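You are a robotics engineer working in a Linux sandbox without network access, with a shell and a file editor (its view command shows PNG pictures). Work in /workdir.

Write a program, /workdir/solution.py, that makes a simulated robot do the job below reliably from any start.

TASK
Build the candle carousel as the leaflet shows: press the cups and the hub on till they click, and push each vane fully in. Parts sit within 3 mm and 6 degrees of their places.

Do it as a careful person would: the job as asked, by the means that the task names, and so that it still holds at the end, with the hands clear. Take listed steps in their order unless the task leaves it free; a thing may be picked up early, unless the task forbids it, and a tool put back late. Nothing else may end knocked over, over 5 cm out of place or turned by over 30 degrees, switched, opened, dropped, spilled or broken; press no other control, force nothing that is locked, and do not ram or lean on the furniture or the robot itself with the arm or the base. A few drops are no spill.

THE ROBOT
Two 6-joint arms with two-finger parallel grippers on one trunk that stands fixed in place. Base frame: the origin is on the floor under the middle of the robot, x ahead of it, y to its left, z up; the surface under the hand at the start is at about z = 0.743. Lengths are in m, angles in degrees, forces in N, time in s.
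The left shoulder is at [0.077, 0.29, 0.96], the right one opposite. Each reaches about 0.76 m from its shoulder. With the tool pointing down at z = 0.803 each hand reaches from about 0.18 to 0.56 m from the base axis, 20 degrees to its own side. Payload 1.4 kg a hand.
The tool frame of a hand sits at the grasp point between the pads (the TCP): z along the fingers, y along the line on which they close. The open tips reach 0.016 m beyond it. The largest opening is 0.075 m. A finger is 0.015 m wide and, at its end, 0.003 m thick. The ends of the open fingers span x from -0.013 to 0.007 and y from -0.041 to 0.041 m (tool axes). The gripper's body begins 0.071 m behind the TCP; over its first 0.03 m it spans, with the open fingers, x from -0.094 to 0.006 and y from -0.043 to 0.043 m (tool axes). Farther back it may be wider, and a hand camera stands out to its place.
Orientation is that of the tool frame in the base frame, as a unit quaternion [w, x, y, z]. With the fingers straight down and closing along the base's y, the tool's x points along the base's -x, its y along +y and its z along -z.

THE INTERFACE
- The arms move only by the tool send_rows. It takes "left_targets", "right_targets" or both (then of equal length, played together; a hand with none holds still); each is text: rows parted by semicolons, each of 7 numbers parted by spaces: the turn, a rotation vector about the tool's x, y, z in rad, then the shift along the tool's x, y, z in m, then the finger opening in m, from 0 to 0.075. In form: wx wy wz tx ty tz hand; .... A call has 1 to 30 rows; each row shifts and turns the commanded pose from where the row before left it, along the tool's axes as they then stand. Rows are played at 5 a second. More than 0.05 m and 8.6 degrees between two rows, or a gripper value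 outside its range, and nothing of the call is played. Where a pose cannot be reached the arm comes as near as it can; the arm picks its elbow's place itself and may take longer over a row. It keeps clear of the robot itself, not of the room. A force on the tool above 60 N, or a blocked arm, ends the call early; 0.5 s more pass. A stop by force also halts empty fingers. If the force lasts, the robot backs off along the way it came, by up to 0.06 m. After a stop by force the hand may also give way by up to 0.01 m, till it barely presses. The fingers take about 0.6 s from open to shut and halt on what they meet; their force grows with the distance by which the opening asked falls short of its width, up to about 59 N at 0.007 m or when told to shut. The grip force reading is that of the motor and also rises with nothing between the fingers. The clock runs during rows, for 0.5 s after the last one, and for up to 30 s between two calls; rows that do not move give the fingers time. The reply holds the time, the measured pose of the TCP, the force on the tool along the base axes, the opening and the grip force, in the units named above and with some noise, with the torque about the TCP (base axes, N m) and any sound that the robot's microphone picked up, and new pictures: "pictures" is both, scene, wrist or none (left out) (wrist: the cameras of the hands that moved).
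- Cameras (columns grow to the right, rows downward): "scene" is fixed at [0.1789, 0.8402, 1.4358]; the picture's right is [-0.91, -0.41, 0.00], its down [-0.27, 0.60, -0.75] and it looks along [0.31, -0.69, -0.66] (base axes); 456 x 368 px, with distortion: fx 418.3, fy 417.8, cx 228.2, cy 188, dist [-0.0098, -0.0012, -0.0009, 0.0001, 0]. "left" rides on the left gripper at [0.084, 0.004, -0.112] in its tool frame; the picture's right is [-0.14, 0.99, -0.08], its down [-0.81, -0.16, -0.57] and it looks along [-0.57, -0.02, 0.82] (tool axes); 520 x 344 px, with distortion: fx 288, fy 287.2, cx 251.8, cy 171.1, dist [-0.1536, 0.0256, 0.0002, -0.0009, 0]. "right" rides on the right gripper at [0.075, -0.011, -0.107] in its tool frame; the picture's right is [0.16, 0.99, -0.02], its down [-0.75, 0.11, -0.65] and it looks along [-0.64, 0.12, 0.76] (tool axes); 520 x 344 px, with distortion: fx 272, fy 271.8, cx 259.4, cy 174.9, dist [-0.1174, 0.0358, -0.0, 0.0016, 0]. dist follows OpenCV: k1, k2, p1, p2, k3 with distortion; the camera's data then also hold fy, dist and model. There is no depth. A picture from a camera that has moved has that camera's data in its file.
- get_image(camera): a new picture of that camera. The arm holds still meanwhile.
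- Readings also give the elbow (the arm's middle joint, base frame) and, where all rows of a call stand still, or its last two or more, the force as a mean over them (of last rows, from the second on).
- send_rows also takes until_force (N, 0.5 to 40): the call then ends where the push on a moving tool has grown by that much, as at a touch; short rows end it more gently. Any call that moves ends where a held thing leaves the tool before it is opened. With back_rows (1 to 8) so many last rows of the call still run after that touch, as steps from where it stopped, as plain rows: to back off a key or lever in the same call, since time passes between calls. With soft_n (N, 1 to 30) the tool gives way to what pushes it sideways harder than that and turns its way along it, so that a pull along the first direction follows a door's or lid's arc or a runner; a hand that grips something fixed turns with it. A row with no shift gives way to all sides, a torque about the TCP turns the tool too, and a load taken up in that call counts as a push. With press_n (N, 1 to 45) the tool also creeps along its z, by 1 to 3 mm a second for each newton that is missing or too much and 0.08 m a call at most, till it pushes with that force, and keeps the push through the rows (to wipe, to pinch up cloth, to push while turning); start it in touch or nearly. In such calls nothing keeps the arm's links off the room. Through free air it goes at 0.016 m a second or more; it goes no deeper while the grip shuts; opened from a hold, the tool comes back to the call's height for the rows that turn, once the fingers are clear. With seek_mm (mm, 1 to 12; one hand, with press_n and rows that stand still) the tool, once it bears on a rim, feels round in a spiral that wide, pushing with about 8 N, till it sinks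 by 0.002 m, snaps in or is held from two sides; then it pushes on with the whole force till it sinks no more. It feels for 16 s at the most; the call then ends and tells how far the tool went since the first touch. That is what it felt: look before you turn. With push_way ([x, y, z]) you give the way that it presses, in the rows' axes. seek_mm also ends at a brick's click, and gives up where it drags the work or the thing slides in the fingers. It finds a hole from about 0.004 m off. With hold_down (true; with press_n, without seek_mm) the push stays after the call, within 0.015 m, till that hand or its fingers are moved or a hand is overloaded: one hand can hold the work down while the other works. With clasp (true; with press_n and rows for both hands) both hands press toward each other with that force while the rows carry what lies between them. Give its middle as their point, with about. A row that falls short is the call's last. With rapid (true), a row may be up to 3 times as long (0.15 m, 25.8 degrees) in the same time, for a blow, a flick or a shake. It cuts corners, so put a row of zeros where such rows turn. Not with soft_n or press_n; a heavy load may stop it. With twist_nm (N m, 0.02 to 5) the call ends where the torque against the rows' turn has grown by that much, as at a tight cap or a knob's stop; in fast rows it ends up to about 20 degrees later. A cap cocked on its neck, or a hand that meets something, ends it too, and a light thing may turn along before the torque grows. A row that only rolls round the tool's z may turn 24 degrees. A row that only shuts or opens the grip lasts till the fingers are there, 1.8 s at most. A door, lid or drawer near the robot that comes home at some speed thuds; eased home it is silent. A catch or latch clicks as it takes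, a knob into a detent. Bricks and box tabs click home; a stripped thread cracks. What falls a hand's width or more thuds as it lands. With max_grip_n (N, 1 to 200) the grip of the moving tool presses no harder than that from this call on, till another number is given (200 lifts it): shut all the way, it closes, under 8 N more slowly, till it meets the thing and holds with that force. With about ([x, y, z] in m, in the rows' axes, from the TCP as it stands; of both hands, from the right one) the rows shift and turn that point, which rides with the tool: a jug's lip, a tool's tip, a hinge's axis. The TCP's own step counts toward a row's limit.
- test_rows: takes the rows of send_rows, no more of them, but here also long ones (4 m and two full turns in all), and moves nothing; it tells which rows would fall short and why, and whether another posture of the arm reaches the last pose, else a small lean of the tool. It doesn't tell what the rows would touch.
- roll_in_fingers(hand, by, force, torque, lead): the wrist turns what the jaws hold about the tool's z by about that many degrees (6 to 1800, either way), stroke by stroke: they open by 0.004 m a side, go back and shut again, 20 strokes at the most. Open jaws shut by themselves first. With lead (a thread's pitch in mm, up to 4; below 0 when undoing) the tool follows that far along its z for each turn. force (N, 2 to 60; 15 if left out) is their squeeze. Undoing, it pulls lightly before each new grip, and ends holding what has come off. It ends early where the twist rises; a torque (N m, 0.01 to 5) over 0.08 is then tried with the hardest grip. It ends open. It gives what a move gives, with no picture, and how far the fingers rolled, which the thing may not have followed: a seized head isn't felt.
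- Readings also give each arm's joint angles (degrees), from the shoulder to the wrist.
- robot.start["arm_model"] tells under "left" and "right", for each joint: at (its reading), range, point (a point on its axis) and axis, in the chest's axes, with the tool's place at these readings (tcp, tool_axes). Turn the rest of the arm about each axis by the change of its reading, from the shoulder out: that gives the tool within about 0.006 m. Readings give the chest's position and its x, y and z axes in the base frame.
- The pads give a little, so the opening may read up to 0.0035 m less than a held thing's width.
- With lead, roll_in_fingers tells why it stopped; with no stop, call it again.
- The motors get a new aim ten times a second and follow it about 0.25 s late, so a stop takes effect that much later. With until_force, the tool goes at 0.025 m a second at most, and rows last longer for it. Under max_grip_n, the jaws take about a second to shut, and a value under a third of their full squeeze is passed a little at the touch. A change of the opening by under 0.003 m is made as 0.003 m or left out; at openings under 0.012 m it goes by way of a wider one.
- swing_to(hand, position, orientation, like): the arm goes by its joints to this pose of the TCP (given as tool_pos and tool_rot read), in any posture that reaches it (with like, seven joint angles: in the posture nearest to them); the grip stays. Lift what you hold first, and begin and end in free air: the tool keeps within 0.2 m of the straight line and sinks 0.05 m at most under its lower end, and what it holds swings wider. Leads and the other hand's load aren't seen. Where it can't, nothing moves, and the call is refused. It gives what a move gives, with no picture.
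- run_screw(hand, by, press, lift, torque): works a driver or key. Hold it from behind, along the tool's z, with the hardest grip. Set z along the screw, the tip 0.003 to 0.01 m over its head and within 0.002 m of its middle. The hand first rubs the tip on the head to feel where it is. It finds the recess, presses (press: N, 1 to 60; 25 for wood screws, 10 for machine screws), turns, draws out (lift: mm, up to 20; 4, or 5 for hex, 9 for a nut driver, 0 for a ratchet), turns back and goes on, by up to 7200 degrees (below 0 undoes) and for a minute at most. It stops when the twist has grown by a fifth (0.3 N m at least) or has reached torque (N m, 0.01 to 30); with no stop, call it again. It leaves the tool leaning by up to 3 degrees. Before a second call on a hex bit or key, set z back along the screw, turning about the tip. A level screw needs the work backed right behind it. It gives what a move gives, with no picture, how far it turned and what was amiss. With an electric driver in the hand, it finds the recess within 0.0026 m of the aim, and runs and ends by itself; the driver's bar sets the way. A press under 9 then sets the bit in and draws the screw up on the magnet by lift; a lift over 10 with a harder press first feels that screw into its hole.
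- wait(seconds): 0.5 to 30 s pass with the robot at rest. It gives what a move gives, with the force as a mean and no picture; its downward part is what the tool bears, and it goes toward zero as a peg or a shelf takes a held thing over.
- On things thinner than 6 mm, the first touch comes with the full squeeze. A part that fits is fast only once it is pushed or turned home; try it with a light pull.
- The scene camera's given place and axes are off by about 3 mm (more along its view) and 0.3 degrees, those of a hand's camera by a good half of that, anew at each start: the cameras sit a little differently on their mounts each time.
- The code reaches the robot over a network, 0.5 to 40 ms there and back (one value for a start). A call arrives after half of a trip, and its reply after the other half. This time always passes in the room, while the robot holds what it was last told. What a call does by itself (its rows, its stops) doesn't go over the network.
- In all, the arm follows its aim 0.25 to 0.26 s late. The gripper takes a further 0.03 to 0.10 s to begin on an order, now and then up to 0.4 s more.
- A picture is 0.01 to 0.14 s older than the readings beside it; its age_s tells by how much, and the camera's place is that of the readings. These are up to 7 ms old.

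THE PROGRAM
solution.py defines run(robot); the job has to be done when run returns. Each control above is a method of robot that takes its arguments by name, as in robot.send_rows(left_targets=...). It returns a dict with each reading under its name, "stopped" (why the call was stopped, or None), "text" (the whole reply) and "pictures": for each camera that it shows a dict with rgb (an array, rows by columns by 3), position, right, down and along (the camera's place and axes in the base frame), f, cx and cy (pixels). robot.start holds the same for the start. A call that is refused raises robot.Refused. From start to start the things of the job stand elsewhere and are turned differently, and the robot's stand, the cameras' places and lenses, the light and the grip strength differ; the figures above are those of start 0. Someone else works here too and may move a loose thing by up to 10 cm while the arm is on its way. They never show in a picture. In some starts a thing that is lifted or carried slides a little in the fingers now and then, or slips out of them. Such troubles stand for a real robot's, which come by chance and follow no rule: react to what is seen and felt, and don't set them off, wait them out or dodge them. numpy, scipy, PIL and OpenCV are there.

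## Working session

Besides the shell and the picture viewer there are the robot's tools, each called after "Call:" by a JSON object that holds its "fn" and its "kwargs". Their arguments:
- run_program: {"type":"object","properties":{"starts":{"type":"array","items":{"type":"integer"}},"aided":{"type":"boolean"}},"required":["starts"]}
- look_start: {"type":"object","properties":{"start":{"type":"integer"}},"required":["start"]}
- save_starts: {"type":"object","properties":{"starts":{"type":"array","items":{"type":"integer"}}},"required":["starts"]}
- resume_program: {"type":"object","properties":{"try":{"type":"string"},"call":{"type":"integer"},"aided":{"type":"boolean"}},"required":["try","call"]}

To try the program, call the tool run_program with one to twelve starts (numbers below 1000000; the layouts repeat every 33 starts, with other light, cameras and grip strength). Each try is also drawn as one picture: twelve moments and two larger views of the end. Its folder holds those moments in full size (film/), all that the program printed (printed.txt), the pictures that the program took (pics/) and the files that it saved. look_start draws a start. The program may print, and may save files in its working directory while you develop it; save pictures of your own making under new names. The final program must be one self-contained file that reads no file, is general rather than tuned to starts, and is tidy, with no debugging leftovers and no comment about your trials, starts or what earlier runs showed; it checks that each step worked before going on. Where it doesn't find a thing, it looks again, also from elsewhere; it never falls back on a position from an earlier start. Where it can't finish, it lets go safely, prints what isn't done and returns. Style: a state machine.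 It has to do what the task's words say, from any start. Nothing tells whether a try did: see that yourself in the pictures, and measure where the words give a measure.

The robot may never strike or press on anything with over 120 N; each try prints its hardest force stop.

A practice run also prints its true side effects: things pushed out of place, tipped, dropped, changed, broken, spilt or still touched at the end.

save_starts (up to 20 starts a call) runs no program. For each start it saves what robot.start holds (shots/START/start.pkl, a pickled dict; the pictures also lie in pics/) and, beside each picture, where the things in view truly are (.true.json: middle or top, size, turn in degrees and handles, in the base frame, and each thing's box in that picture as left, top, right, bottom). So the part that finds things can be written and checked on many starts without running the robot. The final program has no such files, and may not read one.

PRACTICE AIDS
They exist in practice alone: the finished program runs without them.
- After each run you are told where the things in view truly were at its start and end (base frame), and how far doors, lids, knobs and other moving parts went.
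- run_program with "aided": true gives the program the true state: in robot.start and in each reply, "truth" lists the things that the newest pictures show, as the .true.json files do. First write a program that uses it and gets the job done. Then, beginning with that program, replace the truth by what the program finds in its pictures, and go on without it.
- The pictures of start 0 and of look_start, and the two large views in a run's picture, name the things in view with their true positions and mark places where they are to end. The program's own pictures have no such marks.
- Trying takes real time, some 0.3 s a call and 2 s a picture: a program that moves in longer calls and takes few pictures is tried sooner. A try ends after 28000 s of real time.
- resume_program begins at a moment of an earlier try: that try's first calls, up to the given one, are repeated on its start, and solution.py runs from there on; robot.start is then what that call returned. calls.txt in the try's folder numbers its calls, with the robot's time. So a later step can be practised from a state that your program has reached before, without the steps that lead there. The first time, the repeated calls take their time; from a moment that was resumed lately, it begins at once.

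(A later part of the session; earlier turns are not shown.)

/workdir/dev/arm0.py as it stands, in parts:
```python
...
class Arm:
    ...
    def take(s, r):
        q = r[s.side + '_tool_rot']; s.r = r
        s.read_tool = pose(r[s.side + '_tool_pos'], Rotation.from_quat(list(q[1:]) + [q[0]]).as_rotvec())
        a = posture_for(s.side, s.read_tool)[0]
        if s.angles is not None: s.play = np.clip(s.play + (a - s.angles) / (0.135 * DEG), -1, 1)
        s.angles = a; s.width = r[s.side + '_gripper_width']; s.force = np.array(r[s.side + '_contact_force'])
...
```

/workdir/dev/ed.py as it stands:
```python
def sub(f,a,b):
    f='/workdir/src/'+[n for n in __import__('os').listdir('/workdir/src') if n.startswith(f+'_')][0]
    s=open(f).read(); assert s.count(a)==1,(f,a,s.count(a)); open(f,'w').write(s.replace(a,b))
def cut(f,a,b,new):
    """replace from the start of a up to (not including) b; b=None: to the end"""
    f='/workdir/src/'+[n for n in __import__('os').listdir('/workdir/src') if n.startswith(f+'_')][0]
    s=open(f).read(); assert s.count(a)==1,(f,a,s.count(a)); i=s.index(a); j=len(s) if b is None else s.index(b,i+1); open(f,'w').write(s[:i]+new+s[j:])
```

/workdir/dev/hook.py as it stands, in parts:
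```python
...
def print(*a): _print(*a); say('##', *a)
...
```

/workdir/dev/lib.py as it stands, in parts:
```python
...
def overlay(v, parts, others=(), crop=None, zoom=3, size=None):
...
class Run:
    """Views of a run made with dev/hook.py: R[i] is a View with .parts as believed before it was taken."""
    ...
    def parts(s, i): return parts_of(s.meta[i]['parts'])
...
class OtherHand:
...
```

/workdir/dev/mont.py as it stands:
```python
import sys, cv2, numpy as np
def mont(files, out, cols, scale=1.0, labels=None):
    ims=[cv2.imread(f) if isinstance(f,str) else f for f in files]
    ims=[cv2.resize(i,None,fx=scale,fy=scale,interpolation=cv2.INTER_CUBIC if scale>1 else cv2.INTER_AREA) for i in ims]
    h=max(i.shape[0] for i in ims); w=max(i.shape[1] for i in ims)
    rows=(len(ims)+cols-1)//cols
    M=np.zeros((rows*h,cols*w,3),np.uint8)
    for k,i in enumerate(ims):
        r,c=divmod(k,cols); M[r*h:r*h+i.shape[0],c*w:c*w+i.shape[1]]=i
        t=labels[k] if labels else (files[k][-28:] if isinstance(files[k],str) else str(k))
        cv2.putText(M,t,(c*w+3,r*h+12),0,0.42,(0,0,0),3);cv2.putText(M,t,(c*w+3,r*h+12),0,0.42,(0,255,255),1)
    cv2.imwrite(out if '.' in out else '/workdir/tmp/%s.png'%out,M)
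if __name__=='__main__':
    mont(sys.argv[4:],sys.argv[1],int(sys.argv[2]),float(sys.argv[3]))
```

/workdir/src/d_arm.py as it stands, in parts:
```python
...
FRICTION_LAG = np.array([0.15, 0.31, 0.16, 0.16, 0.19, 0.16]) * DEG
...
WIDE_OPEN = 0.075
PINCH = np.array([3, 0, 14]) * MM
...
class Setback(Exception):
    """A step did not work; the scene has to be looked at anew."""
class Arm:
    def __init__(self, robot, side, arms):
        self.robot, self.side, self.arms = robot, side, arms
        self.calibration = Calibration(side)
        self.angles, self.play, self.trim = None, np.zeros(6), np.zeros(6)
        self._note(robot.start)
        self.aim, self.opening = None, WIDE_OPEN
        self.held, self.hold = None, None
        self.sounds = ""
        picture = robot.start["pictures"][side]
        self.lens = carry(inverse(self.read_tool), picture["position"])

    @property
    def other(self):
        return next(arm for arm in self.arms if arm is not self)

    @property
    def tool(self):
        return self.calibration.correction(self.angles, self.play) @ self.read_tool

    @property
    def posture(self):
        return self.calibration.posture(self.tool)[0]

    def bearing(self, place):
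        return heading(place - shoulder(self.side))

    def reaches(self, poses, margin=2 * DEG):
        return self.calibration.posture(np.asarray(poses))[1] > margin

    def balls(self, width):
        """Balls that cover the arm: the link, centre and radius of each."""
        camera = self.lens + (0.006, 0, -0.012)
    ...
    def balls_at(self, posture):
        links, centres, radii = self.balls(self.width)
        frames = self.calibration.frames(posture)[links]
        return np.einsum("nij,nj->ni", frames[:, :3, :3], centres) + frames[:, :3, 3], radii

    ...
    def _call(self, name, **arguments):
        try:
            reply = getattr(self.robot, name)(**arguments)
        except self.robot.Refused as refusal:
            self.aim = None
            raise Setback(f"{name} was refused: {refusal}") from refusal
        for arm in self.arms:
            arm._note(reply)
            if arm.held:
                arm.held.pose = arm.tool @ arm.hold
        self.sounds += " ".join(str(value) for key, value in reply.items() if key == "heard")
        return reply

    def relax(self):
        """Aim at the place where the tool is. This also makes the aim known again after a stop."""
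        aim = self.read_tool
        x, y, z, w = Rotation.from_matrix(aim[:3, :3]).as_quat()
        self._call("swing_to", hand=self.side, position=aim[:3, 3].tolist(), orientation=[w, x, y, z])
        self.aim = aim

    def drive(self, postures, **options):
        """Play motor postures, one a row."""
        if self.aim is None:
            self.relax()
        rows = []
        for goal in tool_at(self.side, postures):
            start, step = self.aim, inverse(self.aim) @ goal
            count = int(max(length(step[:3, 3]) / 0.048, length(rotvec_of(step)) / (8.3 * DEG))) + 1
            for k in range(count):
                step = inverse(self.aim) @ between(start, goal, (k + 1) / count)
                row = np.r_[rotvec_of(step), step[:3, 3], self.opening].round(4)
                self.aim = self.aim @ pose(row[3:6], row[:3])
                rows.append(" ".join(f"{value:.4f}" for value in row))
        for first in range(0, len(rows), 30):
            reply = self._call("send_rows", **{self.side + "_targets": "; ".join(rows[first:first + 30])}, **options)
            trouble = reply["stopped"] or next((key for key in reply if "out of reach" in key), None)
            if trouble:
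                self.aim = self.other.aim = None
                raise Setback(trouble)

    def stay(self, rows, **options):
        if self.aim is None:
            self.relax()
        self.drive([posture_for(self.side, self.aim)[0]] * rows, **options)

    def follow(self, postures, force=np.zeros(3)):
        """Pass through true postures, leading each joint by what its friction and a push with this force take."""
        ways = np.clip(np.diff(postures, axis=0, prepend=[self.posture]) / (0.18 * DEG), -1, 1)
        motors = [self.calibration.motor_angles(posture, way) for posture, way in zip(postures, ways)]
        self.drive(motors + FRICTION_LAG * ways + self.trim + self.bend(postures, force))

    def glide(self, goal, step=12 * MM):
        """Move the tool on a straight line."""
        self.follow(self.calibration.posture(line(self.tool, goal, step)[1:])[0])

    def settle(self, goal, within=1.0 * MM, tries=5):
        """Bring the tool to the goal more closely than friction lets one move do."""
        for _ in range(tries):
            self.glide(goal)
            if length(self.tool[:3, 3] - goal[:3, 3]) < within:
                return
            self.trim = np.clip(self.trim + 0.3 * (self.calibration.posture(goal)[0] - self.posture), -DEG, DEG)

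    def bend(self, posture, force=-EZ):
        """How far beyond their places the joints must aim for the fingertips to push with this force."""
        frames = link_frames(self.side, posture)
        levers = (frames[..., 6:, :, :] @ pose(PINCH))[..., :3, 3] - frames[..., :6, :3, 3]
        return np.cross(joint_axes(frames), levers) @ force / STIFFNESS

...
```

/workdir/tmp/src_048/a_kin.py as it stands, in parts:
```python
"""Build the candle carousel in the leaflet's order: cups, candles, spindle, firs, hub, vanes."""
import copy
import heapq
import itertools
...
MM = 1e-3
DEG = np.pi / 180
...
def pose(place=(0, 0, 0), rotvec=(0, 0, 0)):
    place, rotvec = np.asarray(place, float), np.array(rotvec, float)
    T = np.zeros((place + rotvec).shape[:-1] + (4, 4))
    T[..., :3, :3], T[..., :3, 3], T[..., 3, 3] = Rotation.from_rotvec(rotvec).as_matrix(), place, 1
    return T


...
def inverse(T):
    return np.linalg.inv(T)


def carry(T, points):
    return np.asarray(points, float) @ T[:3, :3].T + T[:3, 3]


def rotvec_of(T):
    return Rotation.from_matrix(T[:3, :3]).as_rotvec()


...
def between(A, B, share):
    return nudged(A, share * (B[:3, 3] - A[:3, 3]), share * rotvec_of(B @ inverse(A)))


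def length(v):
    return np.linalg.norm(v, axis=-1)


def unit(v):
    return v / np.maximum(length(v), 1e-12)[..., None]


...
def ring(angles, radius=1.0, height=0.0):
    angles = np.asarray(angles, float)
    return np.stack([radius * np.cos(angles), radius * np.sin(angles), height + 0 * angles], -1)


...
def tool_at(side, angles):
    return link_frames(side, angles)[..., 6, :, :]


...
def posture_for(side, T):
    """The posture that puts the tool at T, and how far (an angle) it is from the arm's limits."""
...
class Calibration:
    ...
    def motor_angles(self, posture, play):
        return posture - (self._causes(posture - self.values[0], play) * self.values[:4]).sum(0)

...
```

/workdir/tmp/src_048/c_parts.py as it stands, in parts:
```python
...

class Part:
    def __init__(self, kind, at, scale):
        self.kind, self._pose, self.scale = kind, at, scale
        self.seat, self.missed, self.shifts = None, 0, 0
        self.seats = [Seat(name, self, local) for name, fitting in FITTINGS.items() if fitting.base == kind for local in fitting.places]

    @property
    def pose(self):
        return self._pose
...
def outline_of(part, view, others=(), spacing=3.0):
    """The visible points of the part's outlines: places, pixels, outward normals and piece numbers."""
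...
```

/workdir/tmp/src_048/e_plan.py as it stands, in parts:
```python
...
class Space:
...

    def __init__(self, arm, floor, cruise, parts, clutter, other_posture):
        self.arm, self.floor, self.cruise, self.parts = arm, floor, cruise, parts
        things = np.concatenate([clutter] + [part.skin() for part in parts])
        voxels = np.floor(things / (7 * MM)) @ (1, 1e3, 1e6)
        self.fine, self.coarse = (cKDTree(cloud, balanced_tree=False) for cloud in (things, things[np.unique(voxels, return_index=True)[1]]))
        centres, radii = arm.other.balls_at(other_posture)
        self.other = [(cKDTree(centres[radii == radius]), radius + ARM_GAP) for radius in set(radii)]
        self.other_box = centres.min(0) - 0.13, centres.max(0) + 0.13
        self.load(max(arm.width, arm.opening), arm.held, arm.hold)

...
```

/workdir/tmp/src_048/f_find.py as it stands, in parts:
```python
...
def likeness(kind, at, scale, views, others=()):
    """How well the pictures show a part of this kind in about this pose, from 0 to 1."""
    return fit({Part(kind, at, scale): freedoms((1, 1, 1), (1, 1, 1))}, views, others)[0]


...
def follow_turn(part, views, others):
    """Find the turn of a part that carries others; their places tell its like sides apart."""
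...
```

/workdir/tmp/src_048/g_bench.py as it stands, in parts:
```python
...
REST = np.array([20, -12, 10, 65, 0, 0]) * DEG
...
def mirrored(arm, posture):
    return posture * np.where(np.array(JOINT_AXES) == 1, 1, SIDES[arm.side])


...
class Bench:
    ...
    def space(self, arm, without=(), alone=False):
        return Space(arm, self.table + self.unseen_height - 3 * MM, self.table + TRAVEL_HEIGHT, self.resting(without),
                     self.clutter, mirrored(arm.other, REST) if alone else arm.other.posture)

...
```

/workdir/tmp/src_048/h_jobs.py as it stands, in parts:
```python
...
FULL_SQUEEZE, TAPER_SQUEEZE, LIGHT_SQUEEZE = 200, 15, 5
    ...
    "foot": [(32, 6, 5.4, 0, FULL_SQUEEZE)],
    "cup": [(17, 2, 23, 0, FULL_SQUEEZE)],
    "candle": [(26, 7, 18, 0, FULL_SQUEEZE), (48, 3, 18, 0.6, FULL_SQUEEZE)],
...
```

```bash
cd /workdir && ls runs | tail -22; grep -h TRIAL runs/052_*/dev.txt | head -70
```

```text
042_start71
043_start71
044_start71
045_start71
046_start71
047_start0
047_start1
047_start3
047_start4
048_start100
048_start101
048_start102
048_start103
048_start104
048_start105
048_start106
048_start99
049_start106
050_start106
051_start106
052_start101
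052_start106
TRIAL right 0 2 0 [1.2 0.  0. ] [1.2 0.  0. ] sway 2.4 [-1.1  1.4 -0.8]
TRIAL right 4 2 0 [5.4 1.8 1.6] [5.4 1.8 1.6] sway 16.3 [ 6.3 -1.2  1.2]
TRIAL right 2 1.5 1 [-0.3  0.7 -0.8] [-3.9 -0.4 -0.5] sway 2.3 [-4.1 -1.1 -1.5]
TRIAL right 2.5 2 1 [1.  2.7 1.5] [-4.8 -0.4 -0.5] sway 2.5 [-4.6 -0.3 -1.2]
TRIAL right 3 1.5 1 [-2.7 -0.8  0.8] [-6.3 -1.2 -0.1] sway 2.3 [-6.9 -0.5 -1.2]
TRIAL right 3.5 2 1 [ 2.8 -2.7  1.2] [-3.7 -2.9 -5.4] sway 20.0 [-3.2 -6.2 -5.1]
TRIAL right 7 1.5 0 [ 8.1  3.2 -4.3] [ 8.1  3.2 -4.3] sway 21.3 [ 1.6 -1.  -5.4]
TRIAL right 0 2 0 [ 0.3  0.  -0.7] [ 0.3  0.  -0.7] sway 2.1 [-0.9  1.1 -1.1]
TRIAL right 4 2 0 [6.  2.1 1.4] [6.  2.1 1.4] sway 10.8 [ 6.6 -0.3  1.3]
TRIAL right 2 1.5 1 [ 2.7 -0.2  1.4] [-0.5  0.8 -0.3] sway 2.2 [-0.7  1.  -0.7]
TRIAL right 2.5 2 1 [-0.2 -1.4  1.6] [-2.8  1.5 -0.4] sway 2.0 [-3.2  1.7 -0.9]
TRIAL right 3 1.5 1 [ 2.6 -1.7  1.3] [-1.5 -3.  -3.4] sway 16.3 [-2.4 -5.5 -4.1]
TRIAL right 3.5 2 1 [ 0.5 -2.8 -4.1] [-3.7 -3.9 -5.9] sway 17.6 [-4.8 -5.9 -6.3]
TRIAL right 7 1.5 0 [ 7.7  2.6 -3.7] [ 7.7  2.6 -3.7] sway 20.8 [ 4.1  0.4 -3.9]
TRIAL left 0 2 0 [ 0.3 -0.   0.6] [ 0.3 -0.   0.6] sway 2.6 [0.5 0.3 0.1]
TRIAL left 4 2 0 [ 4.5 -3.6  1.1] [ 4.5 -3.6  1.1] sway 11.4 [ 1.8 -4.9  1.1]
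TRIAL left 2 1.5 1 [-0.  -0.9  0.4] [-0.1 -0.5  0.8] sway 2.5 [ 0.1 -0.4  0.8]
TRIAL left 2.5 2 1 [ 1.5 -2.9  1.2] [ 0.5 -1.6  0.7] sway 2.6 [ 0.6 -1.5  0.5]
TRIAL left 3 1.5 1 [ 0.6 -2.3  0.6] [-0.8 -2.4  0.8] sway 2.4 [-1.  -2.4  0.4]
TRIAL left 3.5 2 1 [0.7 3.  1.5] [-0.1 -0.3  0.4] sway 2.6 [0.4 0.3 0.9]
TRIAL left 7 1.5 0 [ 6.6 -5.4  1.2] [ 6.6 -5.4  1.2] sway 15.3 [ 3.5 -6.8  1.1]
TRIAL right 0 2 0 [0.1 0.8 0.9] [0.1 0.8 0.9] sway 2.4 [0.5 0.  0.9]
TRIAL right 4 2 0 [6.2 3.4 2.3] [6.2 3.4 2.3] sway 14.0 [6.2 0.5 2.4]
TRIAL right 2 1.5 1 [ 3.  -0.6  2. ] [ 0.4 -0.4  1.4] sway 2.9 [ 0.4 -0.8  1.1]
TRIAL right 2.5 2 1 [ 2.9 -0.3  1.8] [ 1.5 -0.6  1.3] sway 2.6 [ 1.2 -0.6  0.7]
TRIAL right 3 1.5 1 [0.4 0.7 1.1] [-1.6 -0.3  1.5] sway 2.4 [-1.5 -0.3  1.2]
TRIAL right 3.5 2 1 [ 3.5 -1.7  2. ] [ 1.7 -2.9  2.2] sway 6.0 [ 1.8 -3.   0.9]
TRIAL right 7 1.5 0 [8.5 4.2 2.2] [8.5 4.2 2.2] sway 12.2 [ 2.6  0.7 -3.6]
TRIAL right 0 2 0 [0.5 0.6 1.1] [0.5 0.6 1.1] sway 2.3 [0.5 0.4 1.3]
TRIAL right 4 2 0 [5.  2.3 2. ] [5.  2.3 2. ] sway 11.1 [ 7.2 -0.7  2.4]
TRIAL right 2 1.5 1 [ 1.1 -0.1  1. ] [-0.  -0.7  1.5] sway 2.8 [-0.1 -1.3  1.4]
TRIAL right 2.5 2 1 [ 0.4 -1.4  1. ] [ 0.3 -1.7  1.4] sway 2.8 [ 0.3 -1.7  1.1]
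TRIAL right 3 1.5 1 [-1.6  1.7  2.5] [-0.2 -0.1  1.5] sway 2.3 [ 0.1 -0.4  1.3]
TRIAL right 3.5 2 1 [ 3.4 -2.   2.2] [-1.2 -3.4  1.1] sway 2.6 [-0.9 -4.1  1. ]
TRIAL right 7 1.5 0 [7.4 3.8 2.3] [7.4 3.8 2.3] sway 17.3 [ 9.2 -0.5 -2.2]
```

```bash
cd /workdir && grep -n "^  audit\|^##" runs/048_start100/dev.txt | tail -32; grep -n "^  audit\|^##" runs/048_start102/dev.txt | tail -32
```

```text
186:## A cup is fitted.
219:## A candle is fitted.
250:## A candle is fitted.
283:## A candle is fitted.
314:## A candle is fitted.
345:## A spindle is fitted.
377:## A fir is fitted.
409:## A fir is fitted.
441:## A fir is fitted.
473:## A hub is fitted.
504:## The vane did not go home; trying again.
523:## The vane did not go home; trying again.
542:## The vane did not go home; trying again.
570:## A vane is fitted.
611:## The vane did not go home; trying again.
649:## A vane is fitted.
719:## The vane did not go home; trying again.
753:## A vane is fitted.
774:## Setback in 'audit': a candle is not where it was
837:## The vane did not go home; trying again.
871:## A vane is fitted.
896:## Setback in 'audit': a candle is not where it was
968:## A vane is fitted.
997:## Setback in 'audit': a candle is not where it was
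1035:## Setback in 'audit': a candle is not where it was
1121:## A vane is fitted.
1154:## Setback in 'audit': a candle is not where it was
1196:## Setback in 'audit': a candle is not where it was
1237:## Setback in 'audit': a candle is not where it was
1278:## Setback in 'audit': a candle is not where it was
1319:## Setback in 'audit': a candle is not where it was
1330:## Not done: a vane is not fully home.
46:## A cup is fitted.
99:## A cup is fitted.
146:## Setback in 'press': stopped in row 10 (right hand): the arm was blocked; the commanded pose is now the measured one
148:## The cup did not go home; trying again.
187:## A cup is fitted.
236:## A cup is fitted.
267:## A candle is fitted.
298:## A candle is fitted.
331:## A candle is fitted.
366:## A candle is fitted.
397:## A spindle is fitted.
429:## A fir is fitted.
462:## A fir is fitted.
494:## A fir is fitted.
508:## Setback in 'carry': stopped in row 4 (right hand): the held thing left the tool; the commanded pose is now the measured one
543:## A hub is fitted.
583:## A vane is fitted.
633:## A vane is fitted.
703:## The vane did not go home; trying again.
728:## The vane did not go home; trying again.
762:## A vane is fitted.
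783:## Setback in 'audit': a fir is not where it was
792:## Setback in 'choose': no way to fit a fir
801:## Setback in 'choose': no way to fit a fir
810:## Setback in 'choose': no way to fit a fir
819:## Setback in 'choose': no way to fit a fir
828:## Setback in 'choose': no way to fit a fir
837:## Setback in 'choose': no way to fit a fir
846:## Setback in 'choose': no way to fit a fir
855:## Setback in 'choose': no way to fit a fir
872:## Setback in 'approach': a fir is not where it was
883:## Not done: 1 x fir not fitted, 3 x vane not fitted.
```

```bash
cd /workdir && cat dev/show.py dev/zoom.py dev/mv.py dev/vv.py dev/pp.py | head -90
```

```text
from lib import *
# show.py RUN out cols zoom [o] i j k ...   (o: overlay the parts as believed at the next view)
R=Run(sys.argv[1]); a=sys.argv[5:]; o=a[0]=='o'; ids=[int(x) for x in a[o:]]; z=float(sys.argv[4])
ims=[cv2.resize(overlay(R[i],R.parts(min(i+1,len(R)-1)),zoom=2),None,fx=z/2,fy=z/2,interpolation=cv2.INTER_AREA) if o else cv2.resize(R[i].rgb[::-1,::-1,::-1].copy(),None,fx=z,fy=z,interpolation=cv2.INTER_CUBIC) for i in ids]
mont(ims,sys.argv[2],int(sys.argv[3]),1,['%d %s'%(i,R[i].side) for i in ids])
from lib import *
# zoom.py RUN out x y z half cols i j k ...: crops about a point (mm), with overlay of the parts as believed after the view pair
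R=Run(sys.argv[1]); P=np.array(sys.argv[3:6],float)*MM; half=float(sys.argv[6]); ids=sys.argv[8:]; ims=[]
for a in ids:
    i,_,k=a.partition(':'); i=int(i); v=R[i]; c=v.project(P); h=half*MM/length(v.eye-P)*v.focal[0]; z=190/h
    im=cv2.warpAffine(v.rgb[...,::-1],np.array([[z,0,190-z*c[0]],[0,z,190-z*c[1]]]),(380,380),flags=cv2.INTER_CUBIC)
    parts=parts_of(v.after) if k=='a' else R.parts(int(k)) if k else []
    for p in parts:
        for q in (outline_of(p,v,parts,2)[1]-c)*z+190: cv2.circle(im,tuple(np.round(q*16).astype(int)),14,(255,255,0),-1,cv2.LINE_AA,4)
    ims.append(im[::-1,::-1].copy())
mont(ims,sys.argv[2],int(sys.argv[7]),1,ids)
from lib import *
# mv.py RUN kind half doubt i[,j] ...: redo 'measure' on these views; crops about the seat's mouth, without and with overlay
R = Run(sys.argv[1]); kind = sys.argv[2]; half, doubt = float(sys.argv[3]), float(sys.argv[4]); ims = []; names = []
for a in sys.argv[5:]:
    ids = [int(x) for x in a.split(',')]; V = [R[i] for i in ids]; P = R.parts(ids[0])
    part = min((p for p in P if p.kind == kind and not p.seat), key=lambda p: length(p.middle() - V[0].tool[:3, 3]))
    seat = min((s for p in P for s in p.seats if s.kind == kind), key=lambda s: length(s.mouth - part.place))
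    s, W = fit_views({seat.base: freedoms((doubt, doubt, 1), (0, 0, doubt)), part: freedoms([doubt] * 3, [doubt] * 3)}, V, P + [OtherHand(V)], 1.5 * MM)
    D = inverse(seat.pose) @ part.pose; print(a, np.array(s), D[:3, 3] * 1000, rotvec_of(D) / DEG)
    c = (seat.mouth + part.middle()) / 2 if half > 30 else seat.mouth
    for i, w in zip(ids, W): ims += [crop(w, c, half), crop(w, c, half, [part, seat.base], P + [OtherHand(V)])]; names += [str(i), '']
mont(ims, 'b', 4, 1, names)
import sys,re
sq=lambda s: re.sub(r'\[ ','[',re.sub(' +',' ',s.strip()))
for run in sys.argv[1:]:
    kind=None; cur=None
    for l in open(f'/workdir/runs/{run}/dev.txt'):
        if 'JOB' in l: w=l.split('JOB')[1].split(); kind=w[2]; side=w[1][0]; pitch=w[-3]
        if kind!='vane': continue
        if l.startswith('  align'): cur=[run[-7:].split('t')[-1],side,pitch,l.split()[2],sq(l.split('rel')[1])]
        elif cur and 'seen rel' in l: cur.append('| '+sq(l.split('rel')[1]))
        elif cur and (l.startswith('  insert_vane') or l.startswith('## S')): print(*cur); cur=None
import sys,re,glob
# press summary: pp.py KIND RUNS...
for run in sys.argv[2:]:
    cur=None
    for l in open(run+'/dev.txt'):
        if 'JOB' in l: w=l.split('JOB')[1].split(); kind=w[2]; side=w[1][0]; pitch=w[-3]
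        if 'seen rel' in l: seen=l.split('rel')[1].strip()
        if l.startswith('  insert ') and kind==sys.argv[1]: cur=[run[-8:].split('t')[-1],side,pitch,l.split()[2],re.sub(' +',' ',l.split('rel')[1].split(']')[0])+']']; last={}
        elif cur and 'push' in l: w=l.split(); last[w[1]]=w[4]
        elif cur and 'heard' in l: last['snap']=''
        elif cur and (l.startswith('  press') or l.startswith('## Setb')): print(*cur,*['%s:%s'%x for x in last.items()],re.sub(' +',' ',l.split('rel')[-1].split(']')[0])[:60].strip()); cur=None
```

```bash
cd /workdir && sed -n 753,790p runs/048_start100/dev.txt | cut -c1-190; echo; sed -n 762,792p runs/048_start102/dev.txt | cut -c1-190
```

```text
## A vane is fitted.
  inspect t1399 c1243 
      true vanes t1407  -152:2.5 -91:0.5 148:1.3
      true vanes t1411  -152:2.5 -91:0.5 148:1.3
      true vanes t1421  -152:2.5 -91:0.5 148:1.3
      true vanes t1426  -152:2.5 -91:0.5 148:1.3
      turn spindle 30.8
      turn hub 0.3
      fit follow_creep [300, 301, 302, 303] vane 0.84 [-0.7  0.6 -1. ] [ 0.6  0.7 -1. ]
      fit follow_creep [300, 301, 302, 303] vane 0.84 [ 2.6 -1.3 -1.2] [ 0.8  1.2 -1. ]
      fit follow_creep [300, 301, 302, 303] vane 0.73 [ 5.  -3.1 -0.4] [-1.1  2.5 -1.3]
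      fit follow_creep [300, 301, 302, 303] vane 0.70 [ 7.1 -4.2 -0.5] [-0.5  3.7 -1.3]
      fit follow_creep [300, 301, 302, 303] vane 0.76 [-1.8 -2.6 -0.9] [-0.1  0.7 -1.1]
      fit follow_creep [300, 301, 302, 303] vane 0.77 [ 1.6 -0.6 -0.8] [-0.3  1.1 -1.2]
      fit follow_creep [300, 301, 302, 303] vane 0.77 [ 5.   1.3 -0.9] [-0.7  1.8 -1.2]
      fit follow_creep [300, 301, 302, 303] vane 0.76 [ 8.5  3.  -1.2] [-1.4  3.1 -1.2]
      fit follow_creep [300, 301, 302, 303] vane 0.81 [ 2.  -2.3 -1. ] [-0.9  0.8 -1.5]
      fit follow_creep [300, 301, 302, 303] vane 0.81 [ 2.1  1.5 -1.1] [-1.4  0.8 -1.5]
      fit follow_creep [300, 301, 302, 303] vane 0.81 [ 2.1  5.3 -1.2] [-2.2  0.8 -1.5]
      fit follow_creep [300, 301, 302, 303] vane 0.65 [-0.1  7.6  0.6] [-1.5 -0.6  0.9]
      fit audit [300, 301, 302, 303] hub 0.79 [ 0.9 -0.2 -0.9] [-0.3  0.  -0.2] vane 0.81 [-0.4  0.4 -0.1] [-0.1  0.  -0.1] vane 0.76 [-0.5  0.4  0.4] [-0.1 -0.1  0.1] vane 0.79 [ 0.  -0.   
## Setback in 'audit': a candle is not where it was
  recover t1433 c1260 
      true vanes t1441  -152:2.5 -91:0.5 148:1.3
      true vanes t1448  -152:2.5 -91:0.5 148:1.3
      true vanes t1455  -152:2.5 -91:0.5 148:1.3
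      true vanes t1464  -152:2.5 -91:0.5 148:1.3
      true vanes t1471  -152:2.5 -91:0.5 148:1.3
      true vanes t1475  -152:2.5 -91:0.5 148:1.3
  search t1475 c1281 parts 20
choose t1475 c1281 JOB slide right hub [415.4   8.9 957.4] -> [415.4   8.9 957.4] turn 45 pitch 30 cost 0.0
      fit confirm [] hub 0.00 [0. 0. 0.] [-0. -0.  0.]
      true vanes t1489  -152:2.5 -91:0.5 148:1.3
      fit confirm [310] hub 0.76 [-0.6 -0.3  1.1] [-0.  -0.  -0.4]
      true vanes t1491  -152:2.5 -91:0.5 148:1.3
      fit confirm [310, 311] hub 0.78 [-0.3  0.1  0.2] [ 0.  -0.   0.1]
  approach t1495 c1292 miss [ 1.  -0.1  0.2]
  grasp t1498 c1293 width 21.9 of 22.0

## A vane is fitted.
  inspect t1512 c1226 
      true vanes t1519  -146:0.4 -86:6.5 153:0.6
      true vanes t1524  -146:0.4 -86:6.5 153:0.6
      true vanes t1532  -146:0.4 -86:6.5 153:0.6
      true vanes t1538  -146:0.4 -86:6.5 153:0.6
      turn spindle 30.4
      turn hub 0.1
      fit follow_creep [281, 282, 283, 284] vane 0.73 [ 0.5 -0.4  0.1] [ 0.3 -0.6 -0.1]
      fit follow_creep [281, 282, 283, 284] vane 0.74 [ 4. -2. -0.] [ 0.6 -0.1  0. ]
      fit follow_creep [281, 282, 283, 284] vane 0.73 [ 7.3 -3.7 -0.4] [ 1.1  0.7 -0.1]
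      fit follow_creep [281, 282, 283, 284] vane 0.62 [ 8.2 -3.9 -0.3] [ 1.4  2.1 -0.3]
      fit follow_creep [281, 282, 283, 284] vane 0.83 [ 0.1 -1.1 -0.3] [ 0.4 -0.3 -0.1]
      fit follow_creep [281, 282, 283, 284] vane 0.82 [ 3.3  1.  -0.4] [ 0.1  0.2 -0.1]
      fit follow_creep [281, 282, 283, 284] vane 0.76 [5.5 2.5 0. ] [-0.   0.7  0.1]
      fit follow_creep [281, 282, 283, 284] vane 0.71 [ 8.3  4.4 -0.2] [-0.8  1.8  0.1]
      fit follow_creep [281, 282, 283, 284] vane 0.72 [ 2.  -6.9  0.1] [ 0.5 -0.4 -0.4]
      fit follow_creep [281, 282, 283, 284] vane 0.73 [ 1.8 -3.2 -0.1] [-0.1 -0.5 -0.5]
      fit follow_creep [281, 282, 283, 284] vane 0.73 [ 1.7  0.5 -0.4] [-0.9 -0.6 -0.5]
      fit follow_creep [281, 282, 283, 284] vane 0.73 [ 1.6  4.2 -0.8] [-2.3 -0.7 -0.6]
      fit audit [281, 282, 283, 284] hub 0.78 [ 1.7 -0.2 -0.2] [ 0.2 -1.1  0.3] vane 0.73 [-0.8  0.7 -0. ] [0.1 0.1 0.1] vane 0.81 [-0.2 -0.4  0.1] [-0.1 -0.1 -0. ] vane 0.73 [ 0.4 -0.5 -0.2
## Setback in 'audit': a fir is not where it was
  recover t1545 c1243 
      true vanes t1552  -146:0.4 -86:6.5 153:0.6
      true vanes t1559  -146:0.4 -86:6.5 153:0.6
      true vanes t1569  -146:0.4 -86:6.5 153:0.6
      true vanes t1582  -146:0.4 -86:6.5 153:0.6
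      true vanes t1590  -146:0.4 -86:6.5 153:0.6
      true vanes t1598  -146:0.4 -86:6.5 153:0.6
  search t1598 c1266 parts 20
## Setback in 'choose': no way to fit a fir
```

```bash
cd /workdir/dev && cat > au.py <<'E'
from lib import *
# au.py RUN first: redo audit on 4 views
R=Run(sys.argv[1]); i=int(sys.argv[2]); V=R[i:i+4]; P=R.parts(i); hub=[p for p in P if p.kind=='hub'][0]
at=hub.pose; b=hub.seat.base.pose; follow_turn(hub.seat.base,V,P); print(rotvec_of(hub.seat.base.pose@inverse(b))/DEG); hub.pose=at; follow_turn(hub,V,P)
for p in P:
    if p.kind in('candle','fir','cup'):
        O=[q for q in P if q is not p]+[OtherHand(V)]
        print(p.kind,p.place*1000,'%.2f'%likeness(p.kind,p.pose,p.scale,V,O),[(len(outline_of(p,v,O)[0]),round(likeness(p.kind,p.pose,p.scale,[v],O),2)) for v in V])
mont([cv2.resize(overlay(v,P,zoom=2),None,fx=.75,fy=.75,interpolation=cv2.INTER_AREA) for v in V],'a',2,1,[str(i+k) for k in range(4)])
E
OMP_NUM_THREADS=1 python3 au.py 048_start100 300; cp ../tmp/a.png ../tmp/b.png;  OMP_NUM_THREADS=1 python3 au.py 048_start102 281
```

```text
[-0.39  0.13 30.78]
candle [437.14 -77.89 774.88] 0.85 [(5, 0.0), (26, np.float64(0.83)), (0, 0.0), (0, 0.0)]
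candle [390.41  97.04 775.08] 0.91 [(0, 0.0), (12, np.float64(0.69)), (23, np.float64(0.81)), (22, np.float64(0.81))]
candle [502.    32.04 773.35] 0.88 [(22, np.float64(0.78)), (13, np.float64(0.68)), (22, np.float64(0.76)), (7, 0.0)]
candle [326.59 -15.18 774.  ] 0.00 [(0, 0.0), (0, 0.0), (0, 0.0), (0, 0.0)]
fir [451.68 -15.19 776.36] 0.59 [(18, np.float64(0.43)), (45, np.float64(0.6)), (40, np.float64(0.54)), (0, 0.0)]
fir [377.34 -12.09 775.41] 0.59 [(27, np.float64(0.59)), (0, 0.0), (0, 0.0), (0, 0.0)]
fir [417.2   50.75 775.65] 0.62 [(13, np.float64(0.67)), (24, np.float64(0.62)), (15, np.float64(0.24)), (0, 0.0)]
cup [502.18  31.99 759.36] 0.72 [(42, np.float64(0.69)), (21, np.float64(0.53)), (40, np.float64(0.67)), (0, 0.0)]
cup [326.77 -15.23 760.01] 0.00 [(0, 0.0), (0, 0.0), (0, 0.0), (0, 0.0)]
cup [437.32 -77.93 760.89] 0.00 [(0, 0.0), (3, 0.0), (0, 0.0), (0, 0.0)]
cup [390.59  97.   761.1 ] 0.43 [(0, 0.0), (0, 0.0), (26, np.float64(0.43)), (0, 0.0)]
[ 0.    0.   30.44]
candle [417.01  52.67 781.06] 0.87 [(0, 0.0), (0, 0.0), (27, np.float64(0.78)), (29, np.float64(0.85))]
candle [ 521.49 -104.91  782.44] 0.86 [(0, 0.0), (26, np.float64(0.77)), (25, np.float64(0.8)), (0, 0.0)]
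candle [389.57 -78.46 781.56] 0.88 [(21, np.float64(0.77)), (27, np.float64(0.83)), (0, 0.0), (0, 0.0)]
candle [548.02  26.16 781.82] 0.86 [(23, np.float64(0.79)), (1, 0.0), (0, 0.0), (22, np.float64(0.76))]
fir [497.99 -56.45 782.61] 0.23 [(7, 0.0), (25, np.float64(0.04)), (44, np.float64(0.38)), (0, 0.0)]
fir [421.03 -43.77 782.61] 0.38 [(24, np.float64(0.33)), (13, np.float64(0.03)), (0, 0.0), (0, 0.0)]
fir [470.48  16.53 782.61] 0.65 [(33, np.float64(0.54)), (0, 0.0), (19, np.float64(0.64)), (0, 0.0)]
cup [389.57 -78.46 766.9 ] 0.00 [(4, 0.0), (0, 0.0), (0, 0.0), (0, 0.0)]
cup [417.01  52.67 766.4 ] 0.71 [(0, 0.0), (0, 0.0), (38, np.float64(0.71)), (0, 0.0)]
cup [548.02  26.16 767.16] 0.65 [(48, np.float64(0.65)), (0, 0.0), (0, 0.0), (0, 0.0)]
cup [ 521.49 -104.91  767.78] 0.50 [(0, 0.0), (10, np.float64(0.38)), (5, 0.0), (0, 0.0)]
```

View /workdir/tmp/b.png

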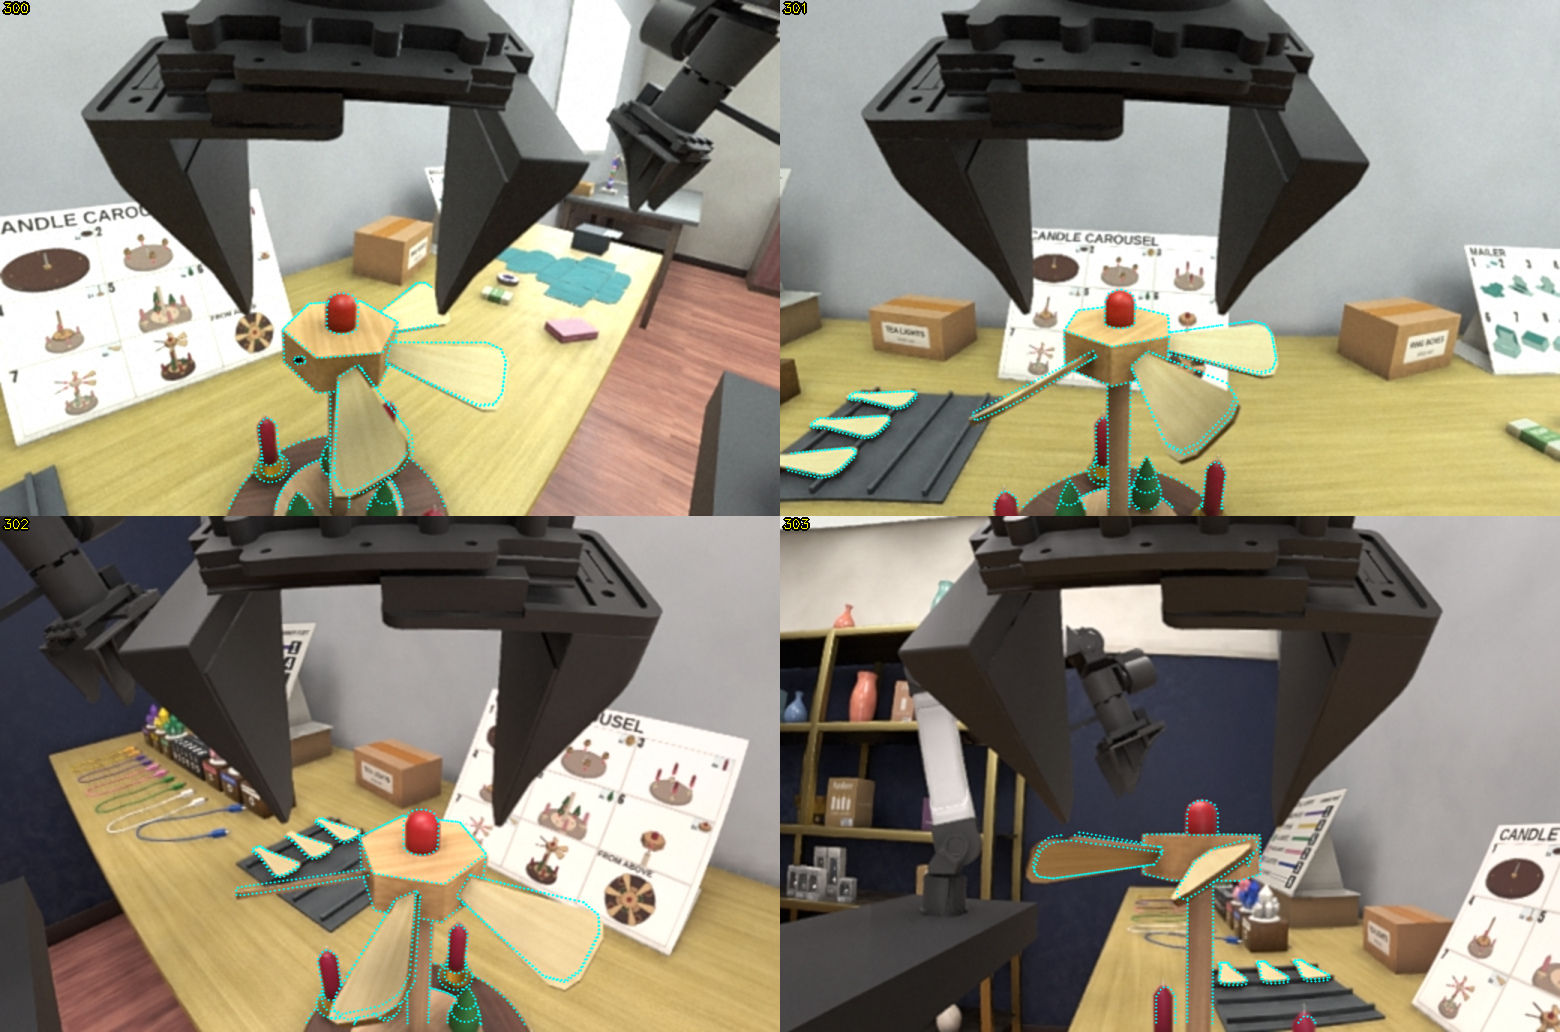

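View /workdir/tmp/a.png

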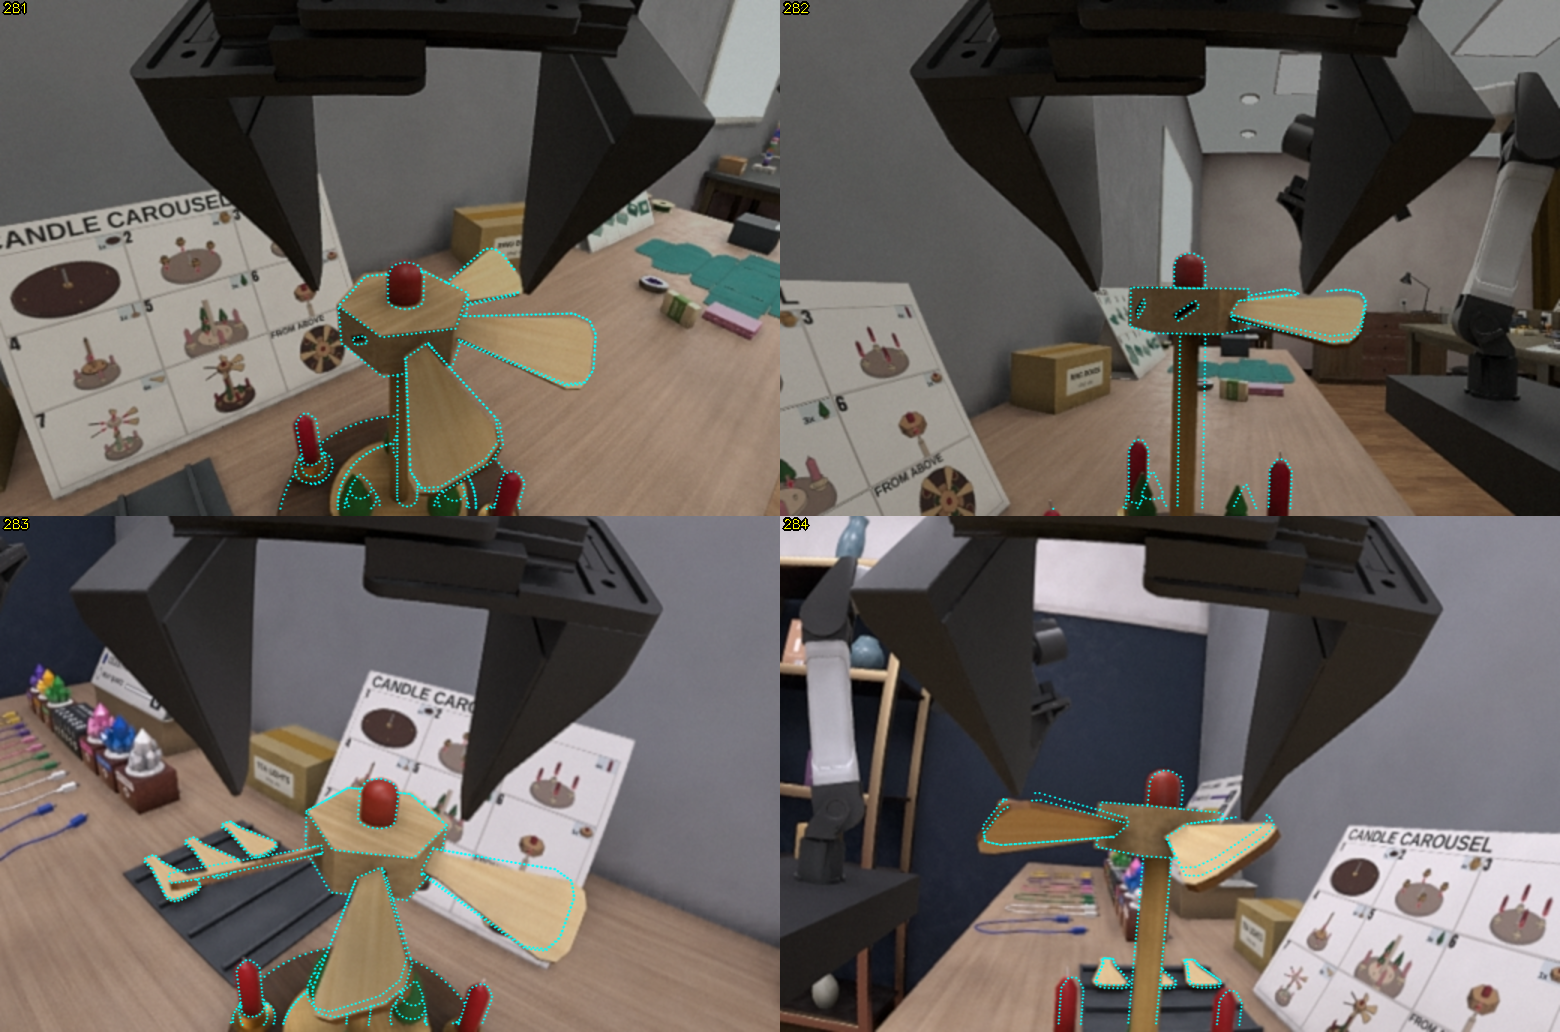

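```bash
cd /workdir/dev && cat > _e.py <<'E'
from ed import *
# ---- arm
sub('d','''        self.aim, self.opening = None, WIDE_OPEN
        self.held, self.hold = None, None
''','''        self.aim, self.adrift, self.opening = self.read_tool, True, WIDE_OPEN
        self.held, self.hold, self.claims = None, None, []
''')
sub('d','''            self.aim = None
            raise Setback(f"{name} was refused''','''            self.adrift = self.other.adrift = True
            raise Setback(f"{name} was refused''')
cut('d','    def relax(self):','    def glide(','''    def relax(self):
        """Aim at the place where the tool is. This makes the aim known again after a stop, unless the robot refuses it."""
        self.aim = self.read_tool
        x, y, z, w = Rotation.from_matrix(self.aim[:3, :3]).as_quat()
        with contextlib.suppress(Setback):
            self._call("swing_to", hand=self.side, position=self.aim[:3, 3].tolist(), orientation=[w, x, y, z])
            self.adrift = False

    def _rows(self, postures):
        if self.adrift:
            self.relax()
        rows = []
        for goal in tool_at(self.side, postures):
            start, step = self.aim, inverse(self.aim) @ goal
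            count = int(max(length(step[:3, 3]) / 0.048, length(rotvec_of(step)) / (8.3 * DEG))) + 1
            for k in range(count):
                step = inverse(self.aim) @ between(start, goal, (k + 1) / count)
                row = np.r_[rotvec_of(step), step[:3, 3], self.opening].round(4)
                self.aim = self.aim @ pose(row[3:6], row[:3])
                rows.append(" ".join(f"{value:.4f}" for value in row))
        return rows

    def drive(self, *postures, **options):
        """Play a list of motor postures, one a row. A second list is played by the other arm meanwhile."""
        rows = {arm.side: arm._rows(each) for arm, each in zip((self, self.other), postures)}
        for first in range(0, len(rows[self.side]), 30):
            reply = self._call("send_rows", **{side + "_targets": "; ".join(rows[side][first:first + 30]) for side in rows}, **options)
            trouble = reply["stopped"] or next((key for key in reply if "out of reach" in key), None)
            if trouble:
                self.adrift = self.other.adrift = True
                raise Setback(trouble)

    def stay(self, rows, **options):
        if self.adrift:
            self.relax()
        self.drive([posture_for(self.side, self.aim)[0]] * rows, **options)

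    def leads(self, postures, force=np.zeros(3)):
        """Motor postures for true ones; each joint is led by what its friction and a push with this force take."""
        ways = np.clip(np.diff(postures, axis=0, prepend=[self.posture]) / (0.18 * DEG), -1, 1)
        motors = [self.calibration.motor_angles(posture, way) for posture, way in zip(postures, ways)]
        return motors + FRICTION_LAG * ways + self.trim + self.bend(postures, force)

    def follow(self, postures, force=np.zeros(3)):
        self.drive(self.leads(postures, force))

''')
cut('d','    def settle(','    def bend(','''    def settle(self, goal, within=1.0 * MM, tries=7):
        """Bring the fingertips, or the end of what they hold, to the goal more closely than friction lets one move do."""
        point = self.hold[:3, 3] if self.held else PINCH
        for attempt in range(tries):
            self.glide(goal)
            if length(carry(self.tool, point) - carry(goal, point)) < within + 0.15 * MM * attempt:
                return
            self.trim = np.clip(self.trim + 0.3 * (self.calibration.posture(goal)[0] - self.posture), -DEG, DEG)

''')
sub('a','import copy\n','import contextlib\nimport copy\n')
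# ---- space
sub('e','parts, clutter, other_posture):','parts, clutter, other_postures):')
sub('e','centres, radii = arm.other.balls_at(other_posture)','centres, radii = map(np.concatenate, zip(*map(arm.other.balls_at, other_postures)))')
sub('g','mirrored(arm.other, REST) if alone else arm.other.posture)','[mirrored(arm.other, REST)] if alone else [arm.other.posture, *arm.other.claims])')
# ---- seat
cut('c','''    @property
    def entrance(self):''','class Part:','''    @property
    def axes(self):
        """Two directions across the mouth and the one out of it, as rows."""
        across = unit(np.cross(self.outward, self.pose[:3, 1]))
        return np.array([across, np.cross(self.outward, across), self.outward])

    @property
    def entrance(self):
        """Points that have to be seen to bring a part in."""
        return self.mouth + ring(range(6), 7 * MM, 4 * MM) @ self.axes


''')
sub('h','"cup": [(17, 2, 23, 0, FULL_SQUEEZE)]','"cup": [(18.5, 2, 23, 0, FULL_SQUEEZE)]')
E
python3 _e.py; cd ..; python3 dev/pp.py hub runs/048_* | cut -c1-200; grep -n "did not close" -B8 runs/048_start101/dev.txt | head -40 | cut -c1-150
```

```text
100 l 29 c879  [ 0.1 -0.5 3.3] snap: 5:-1.4 [ 0.1 -0.5 -0.6
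101 r 37 c1395  [-0.4 -0. 2.9] 5:0.3 12:-1.7 20:-3.5 28:-10.9 35:-13.1 snap: [ 0. 0.4 -0.5
101 r 29 c1597  [ 0.3 -1.1 32.3] 5:33.7 12:31.8 20:29.5 28:22.1 35:20.5 41:19.1 42:18.9 48:19.1 54:18.9 [-1.2 0.9 33.6
101 r 29 c1659  [-0.2 -1.6 29.6] 5:30.6 12:28.9 20:26.8 28:19.3 35:17.7 42:16.1 48:15.8 54:16.0 [-3.8 1.4 30.8
101 r 29 c1714  [ 1.2 -1.6 30. ] 5:30.8 12:29.1 20:27.1 28:19.2 35:18.0 42:16.5 44:-84.0 48:-86.3 54:-89.4 [-153.4 -2.5 -86.5
102 r 37 c965  [0.8 0.4 1.6] 5:-1.0 snap: [ 1.1 0.1 -0.1
103 l 29 c1092  [ 0.4 -0.9 2.7] 5:2.4 snap: 12:0.5 [ 0.3 -0.1 1.8
104 l 21 c1001  [ 0.7 -0.5 1.2] 5:-0.1 12:-1.5 20:-4.0 snap: [-0.2 -1.3 -0.7
106 r 29 c1017  [0.9 0.7 0.5] 5:-0.6 snap: 12:-2.6 [ 0.5 -0.1 -1.
99 l 29 c873  [ 0.6 -0.2 0.3] 5:-0.9 snap: 12:-3.1 [ 1.3 0. -1.1
69-    seen rel [ 2.4  0.3 -0.8] [ 1.4 -0.5  0.7]
70-## A cup is fitted.
71-  inspect t267 c202 
72-choose t267 c202 JOB carry right cup [ 584.2 -276.2  734.8] -> [376.4 -63.7 752.3] pitch 21 cost 0.1
73-      fit confirm [51] cup 0.64 [ 2.3 -0.1 -2.1] [ 0.  0. -0.]
74-      fit confirm [51, 52] cup 0.63 [ 0.5  0.5 -1. ] [ 0.  0. -0.]
75-      fit confirm [51, 52, 53] cup 0.61 [-0.   0.1 -0.1] [ 0.  0. -0.]
76-  approach t280 c216 miss [ 3.1 -0.2  1.6]
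77:## Setback in 'grasp': the fingers did not close on the cup as they should
--
114-    seen rel [ 1.1  4.3 -2.2] [ 3.  -4.   0.2]
115-## A cup is fitted.
116-  inspect t425 c295 
117-choose t425 c295 JOB carry right cup [ 440.9 -414.5  733.1] -> [484.7  -6.5 752.8] pitch 13 cost 0.2
118-      fit confirm [71] cup 0.63 [ 3.  -0.6 -2.1] [ 0.  0. -0.]
119-      fit confirm [71, 72] cup 0.62 [ 0.4 -0.1 -0.8] [ 0.  0. -0.]
120-      fit confirm [71, 72, 73] cup 0.63 [-0.2  0.3  0.4] [ 0.  0. -0.]
121-  approach t440 c308 miss [-0.   0.6  0.3]
122:## Setback in 'grasp': the fingers did not close on the cup as they should
--
353-## Setback in 'review': a cup is not where it was
354-  recover t937 c669 
355-  search t993 c691 parts 20
356-choose t993 c691 JOB carry right cup [ 418.9 -409.4  734.6] -> [ 537.1 -111.5  754.8] pitch 13 cost 0.3
357-      fit confirm [143] cup 0.67 [ 1.7 -0.7 -2.2] [0. 0. 0.]
358-      fit confirm [143, 144] cup 0.66 [ 0.6 -0.  -1.3] [0. 0. 0.]
359-      fit confirm [143, 144, 145] cup 0.66 [-0.   0.2 -0.1] [0. 0. 0.]
360-  approach t1025 c703 miss [ 0.2 -0.4  0.5]
361:## Setback in 'grasp': the fingers did not close on the cup as they should
362-  recover t1033 c708 
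363-  search t1086 c730 parts 20
364-choose t1086 c730 JOB carry right cup [ 418.5 -403.8  734.4] -> [ 537.1 -111.5  754.8] pitch 13 cost 0.6
365-      fit confirm [152] cup 0.62 [ 1.6 -0.4 -1.9] [ 0.  0. -0.]
366-      fit confirm [152, 153] cup 0.64 [ 0.6 -0.4 -1.5] [ 0.  0. -0.]
367-      fit confirm [152, 153, 154] cup 0.65 [ 0.3  0.1 -0.3] [ 0.  0. -0.]
368-  approach t1120 c743 miss [-0.3  0.6 -0.3]
369:## Setback in 'grasp': the fingers did not close on the cup as they should
370-  recover t1127 c748 
371-  search t1180 c770 parts 20
372-choose t1180 c770 JOB carry right cup [ 417.7 -398.   734.3] -> [ 537.1 -111.5  754.8] pitch 13 cost 0.5
```

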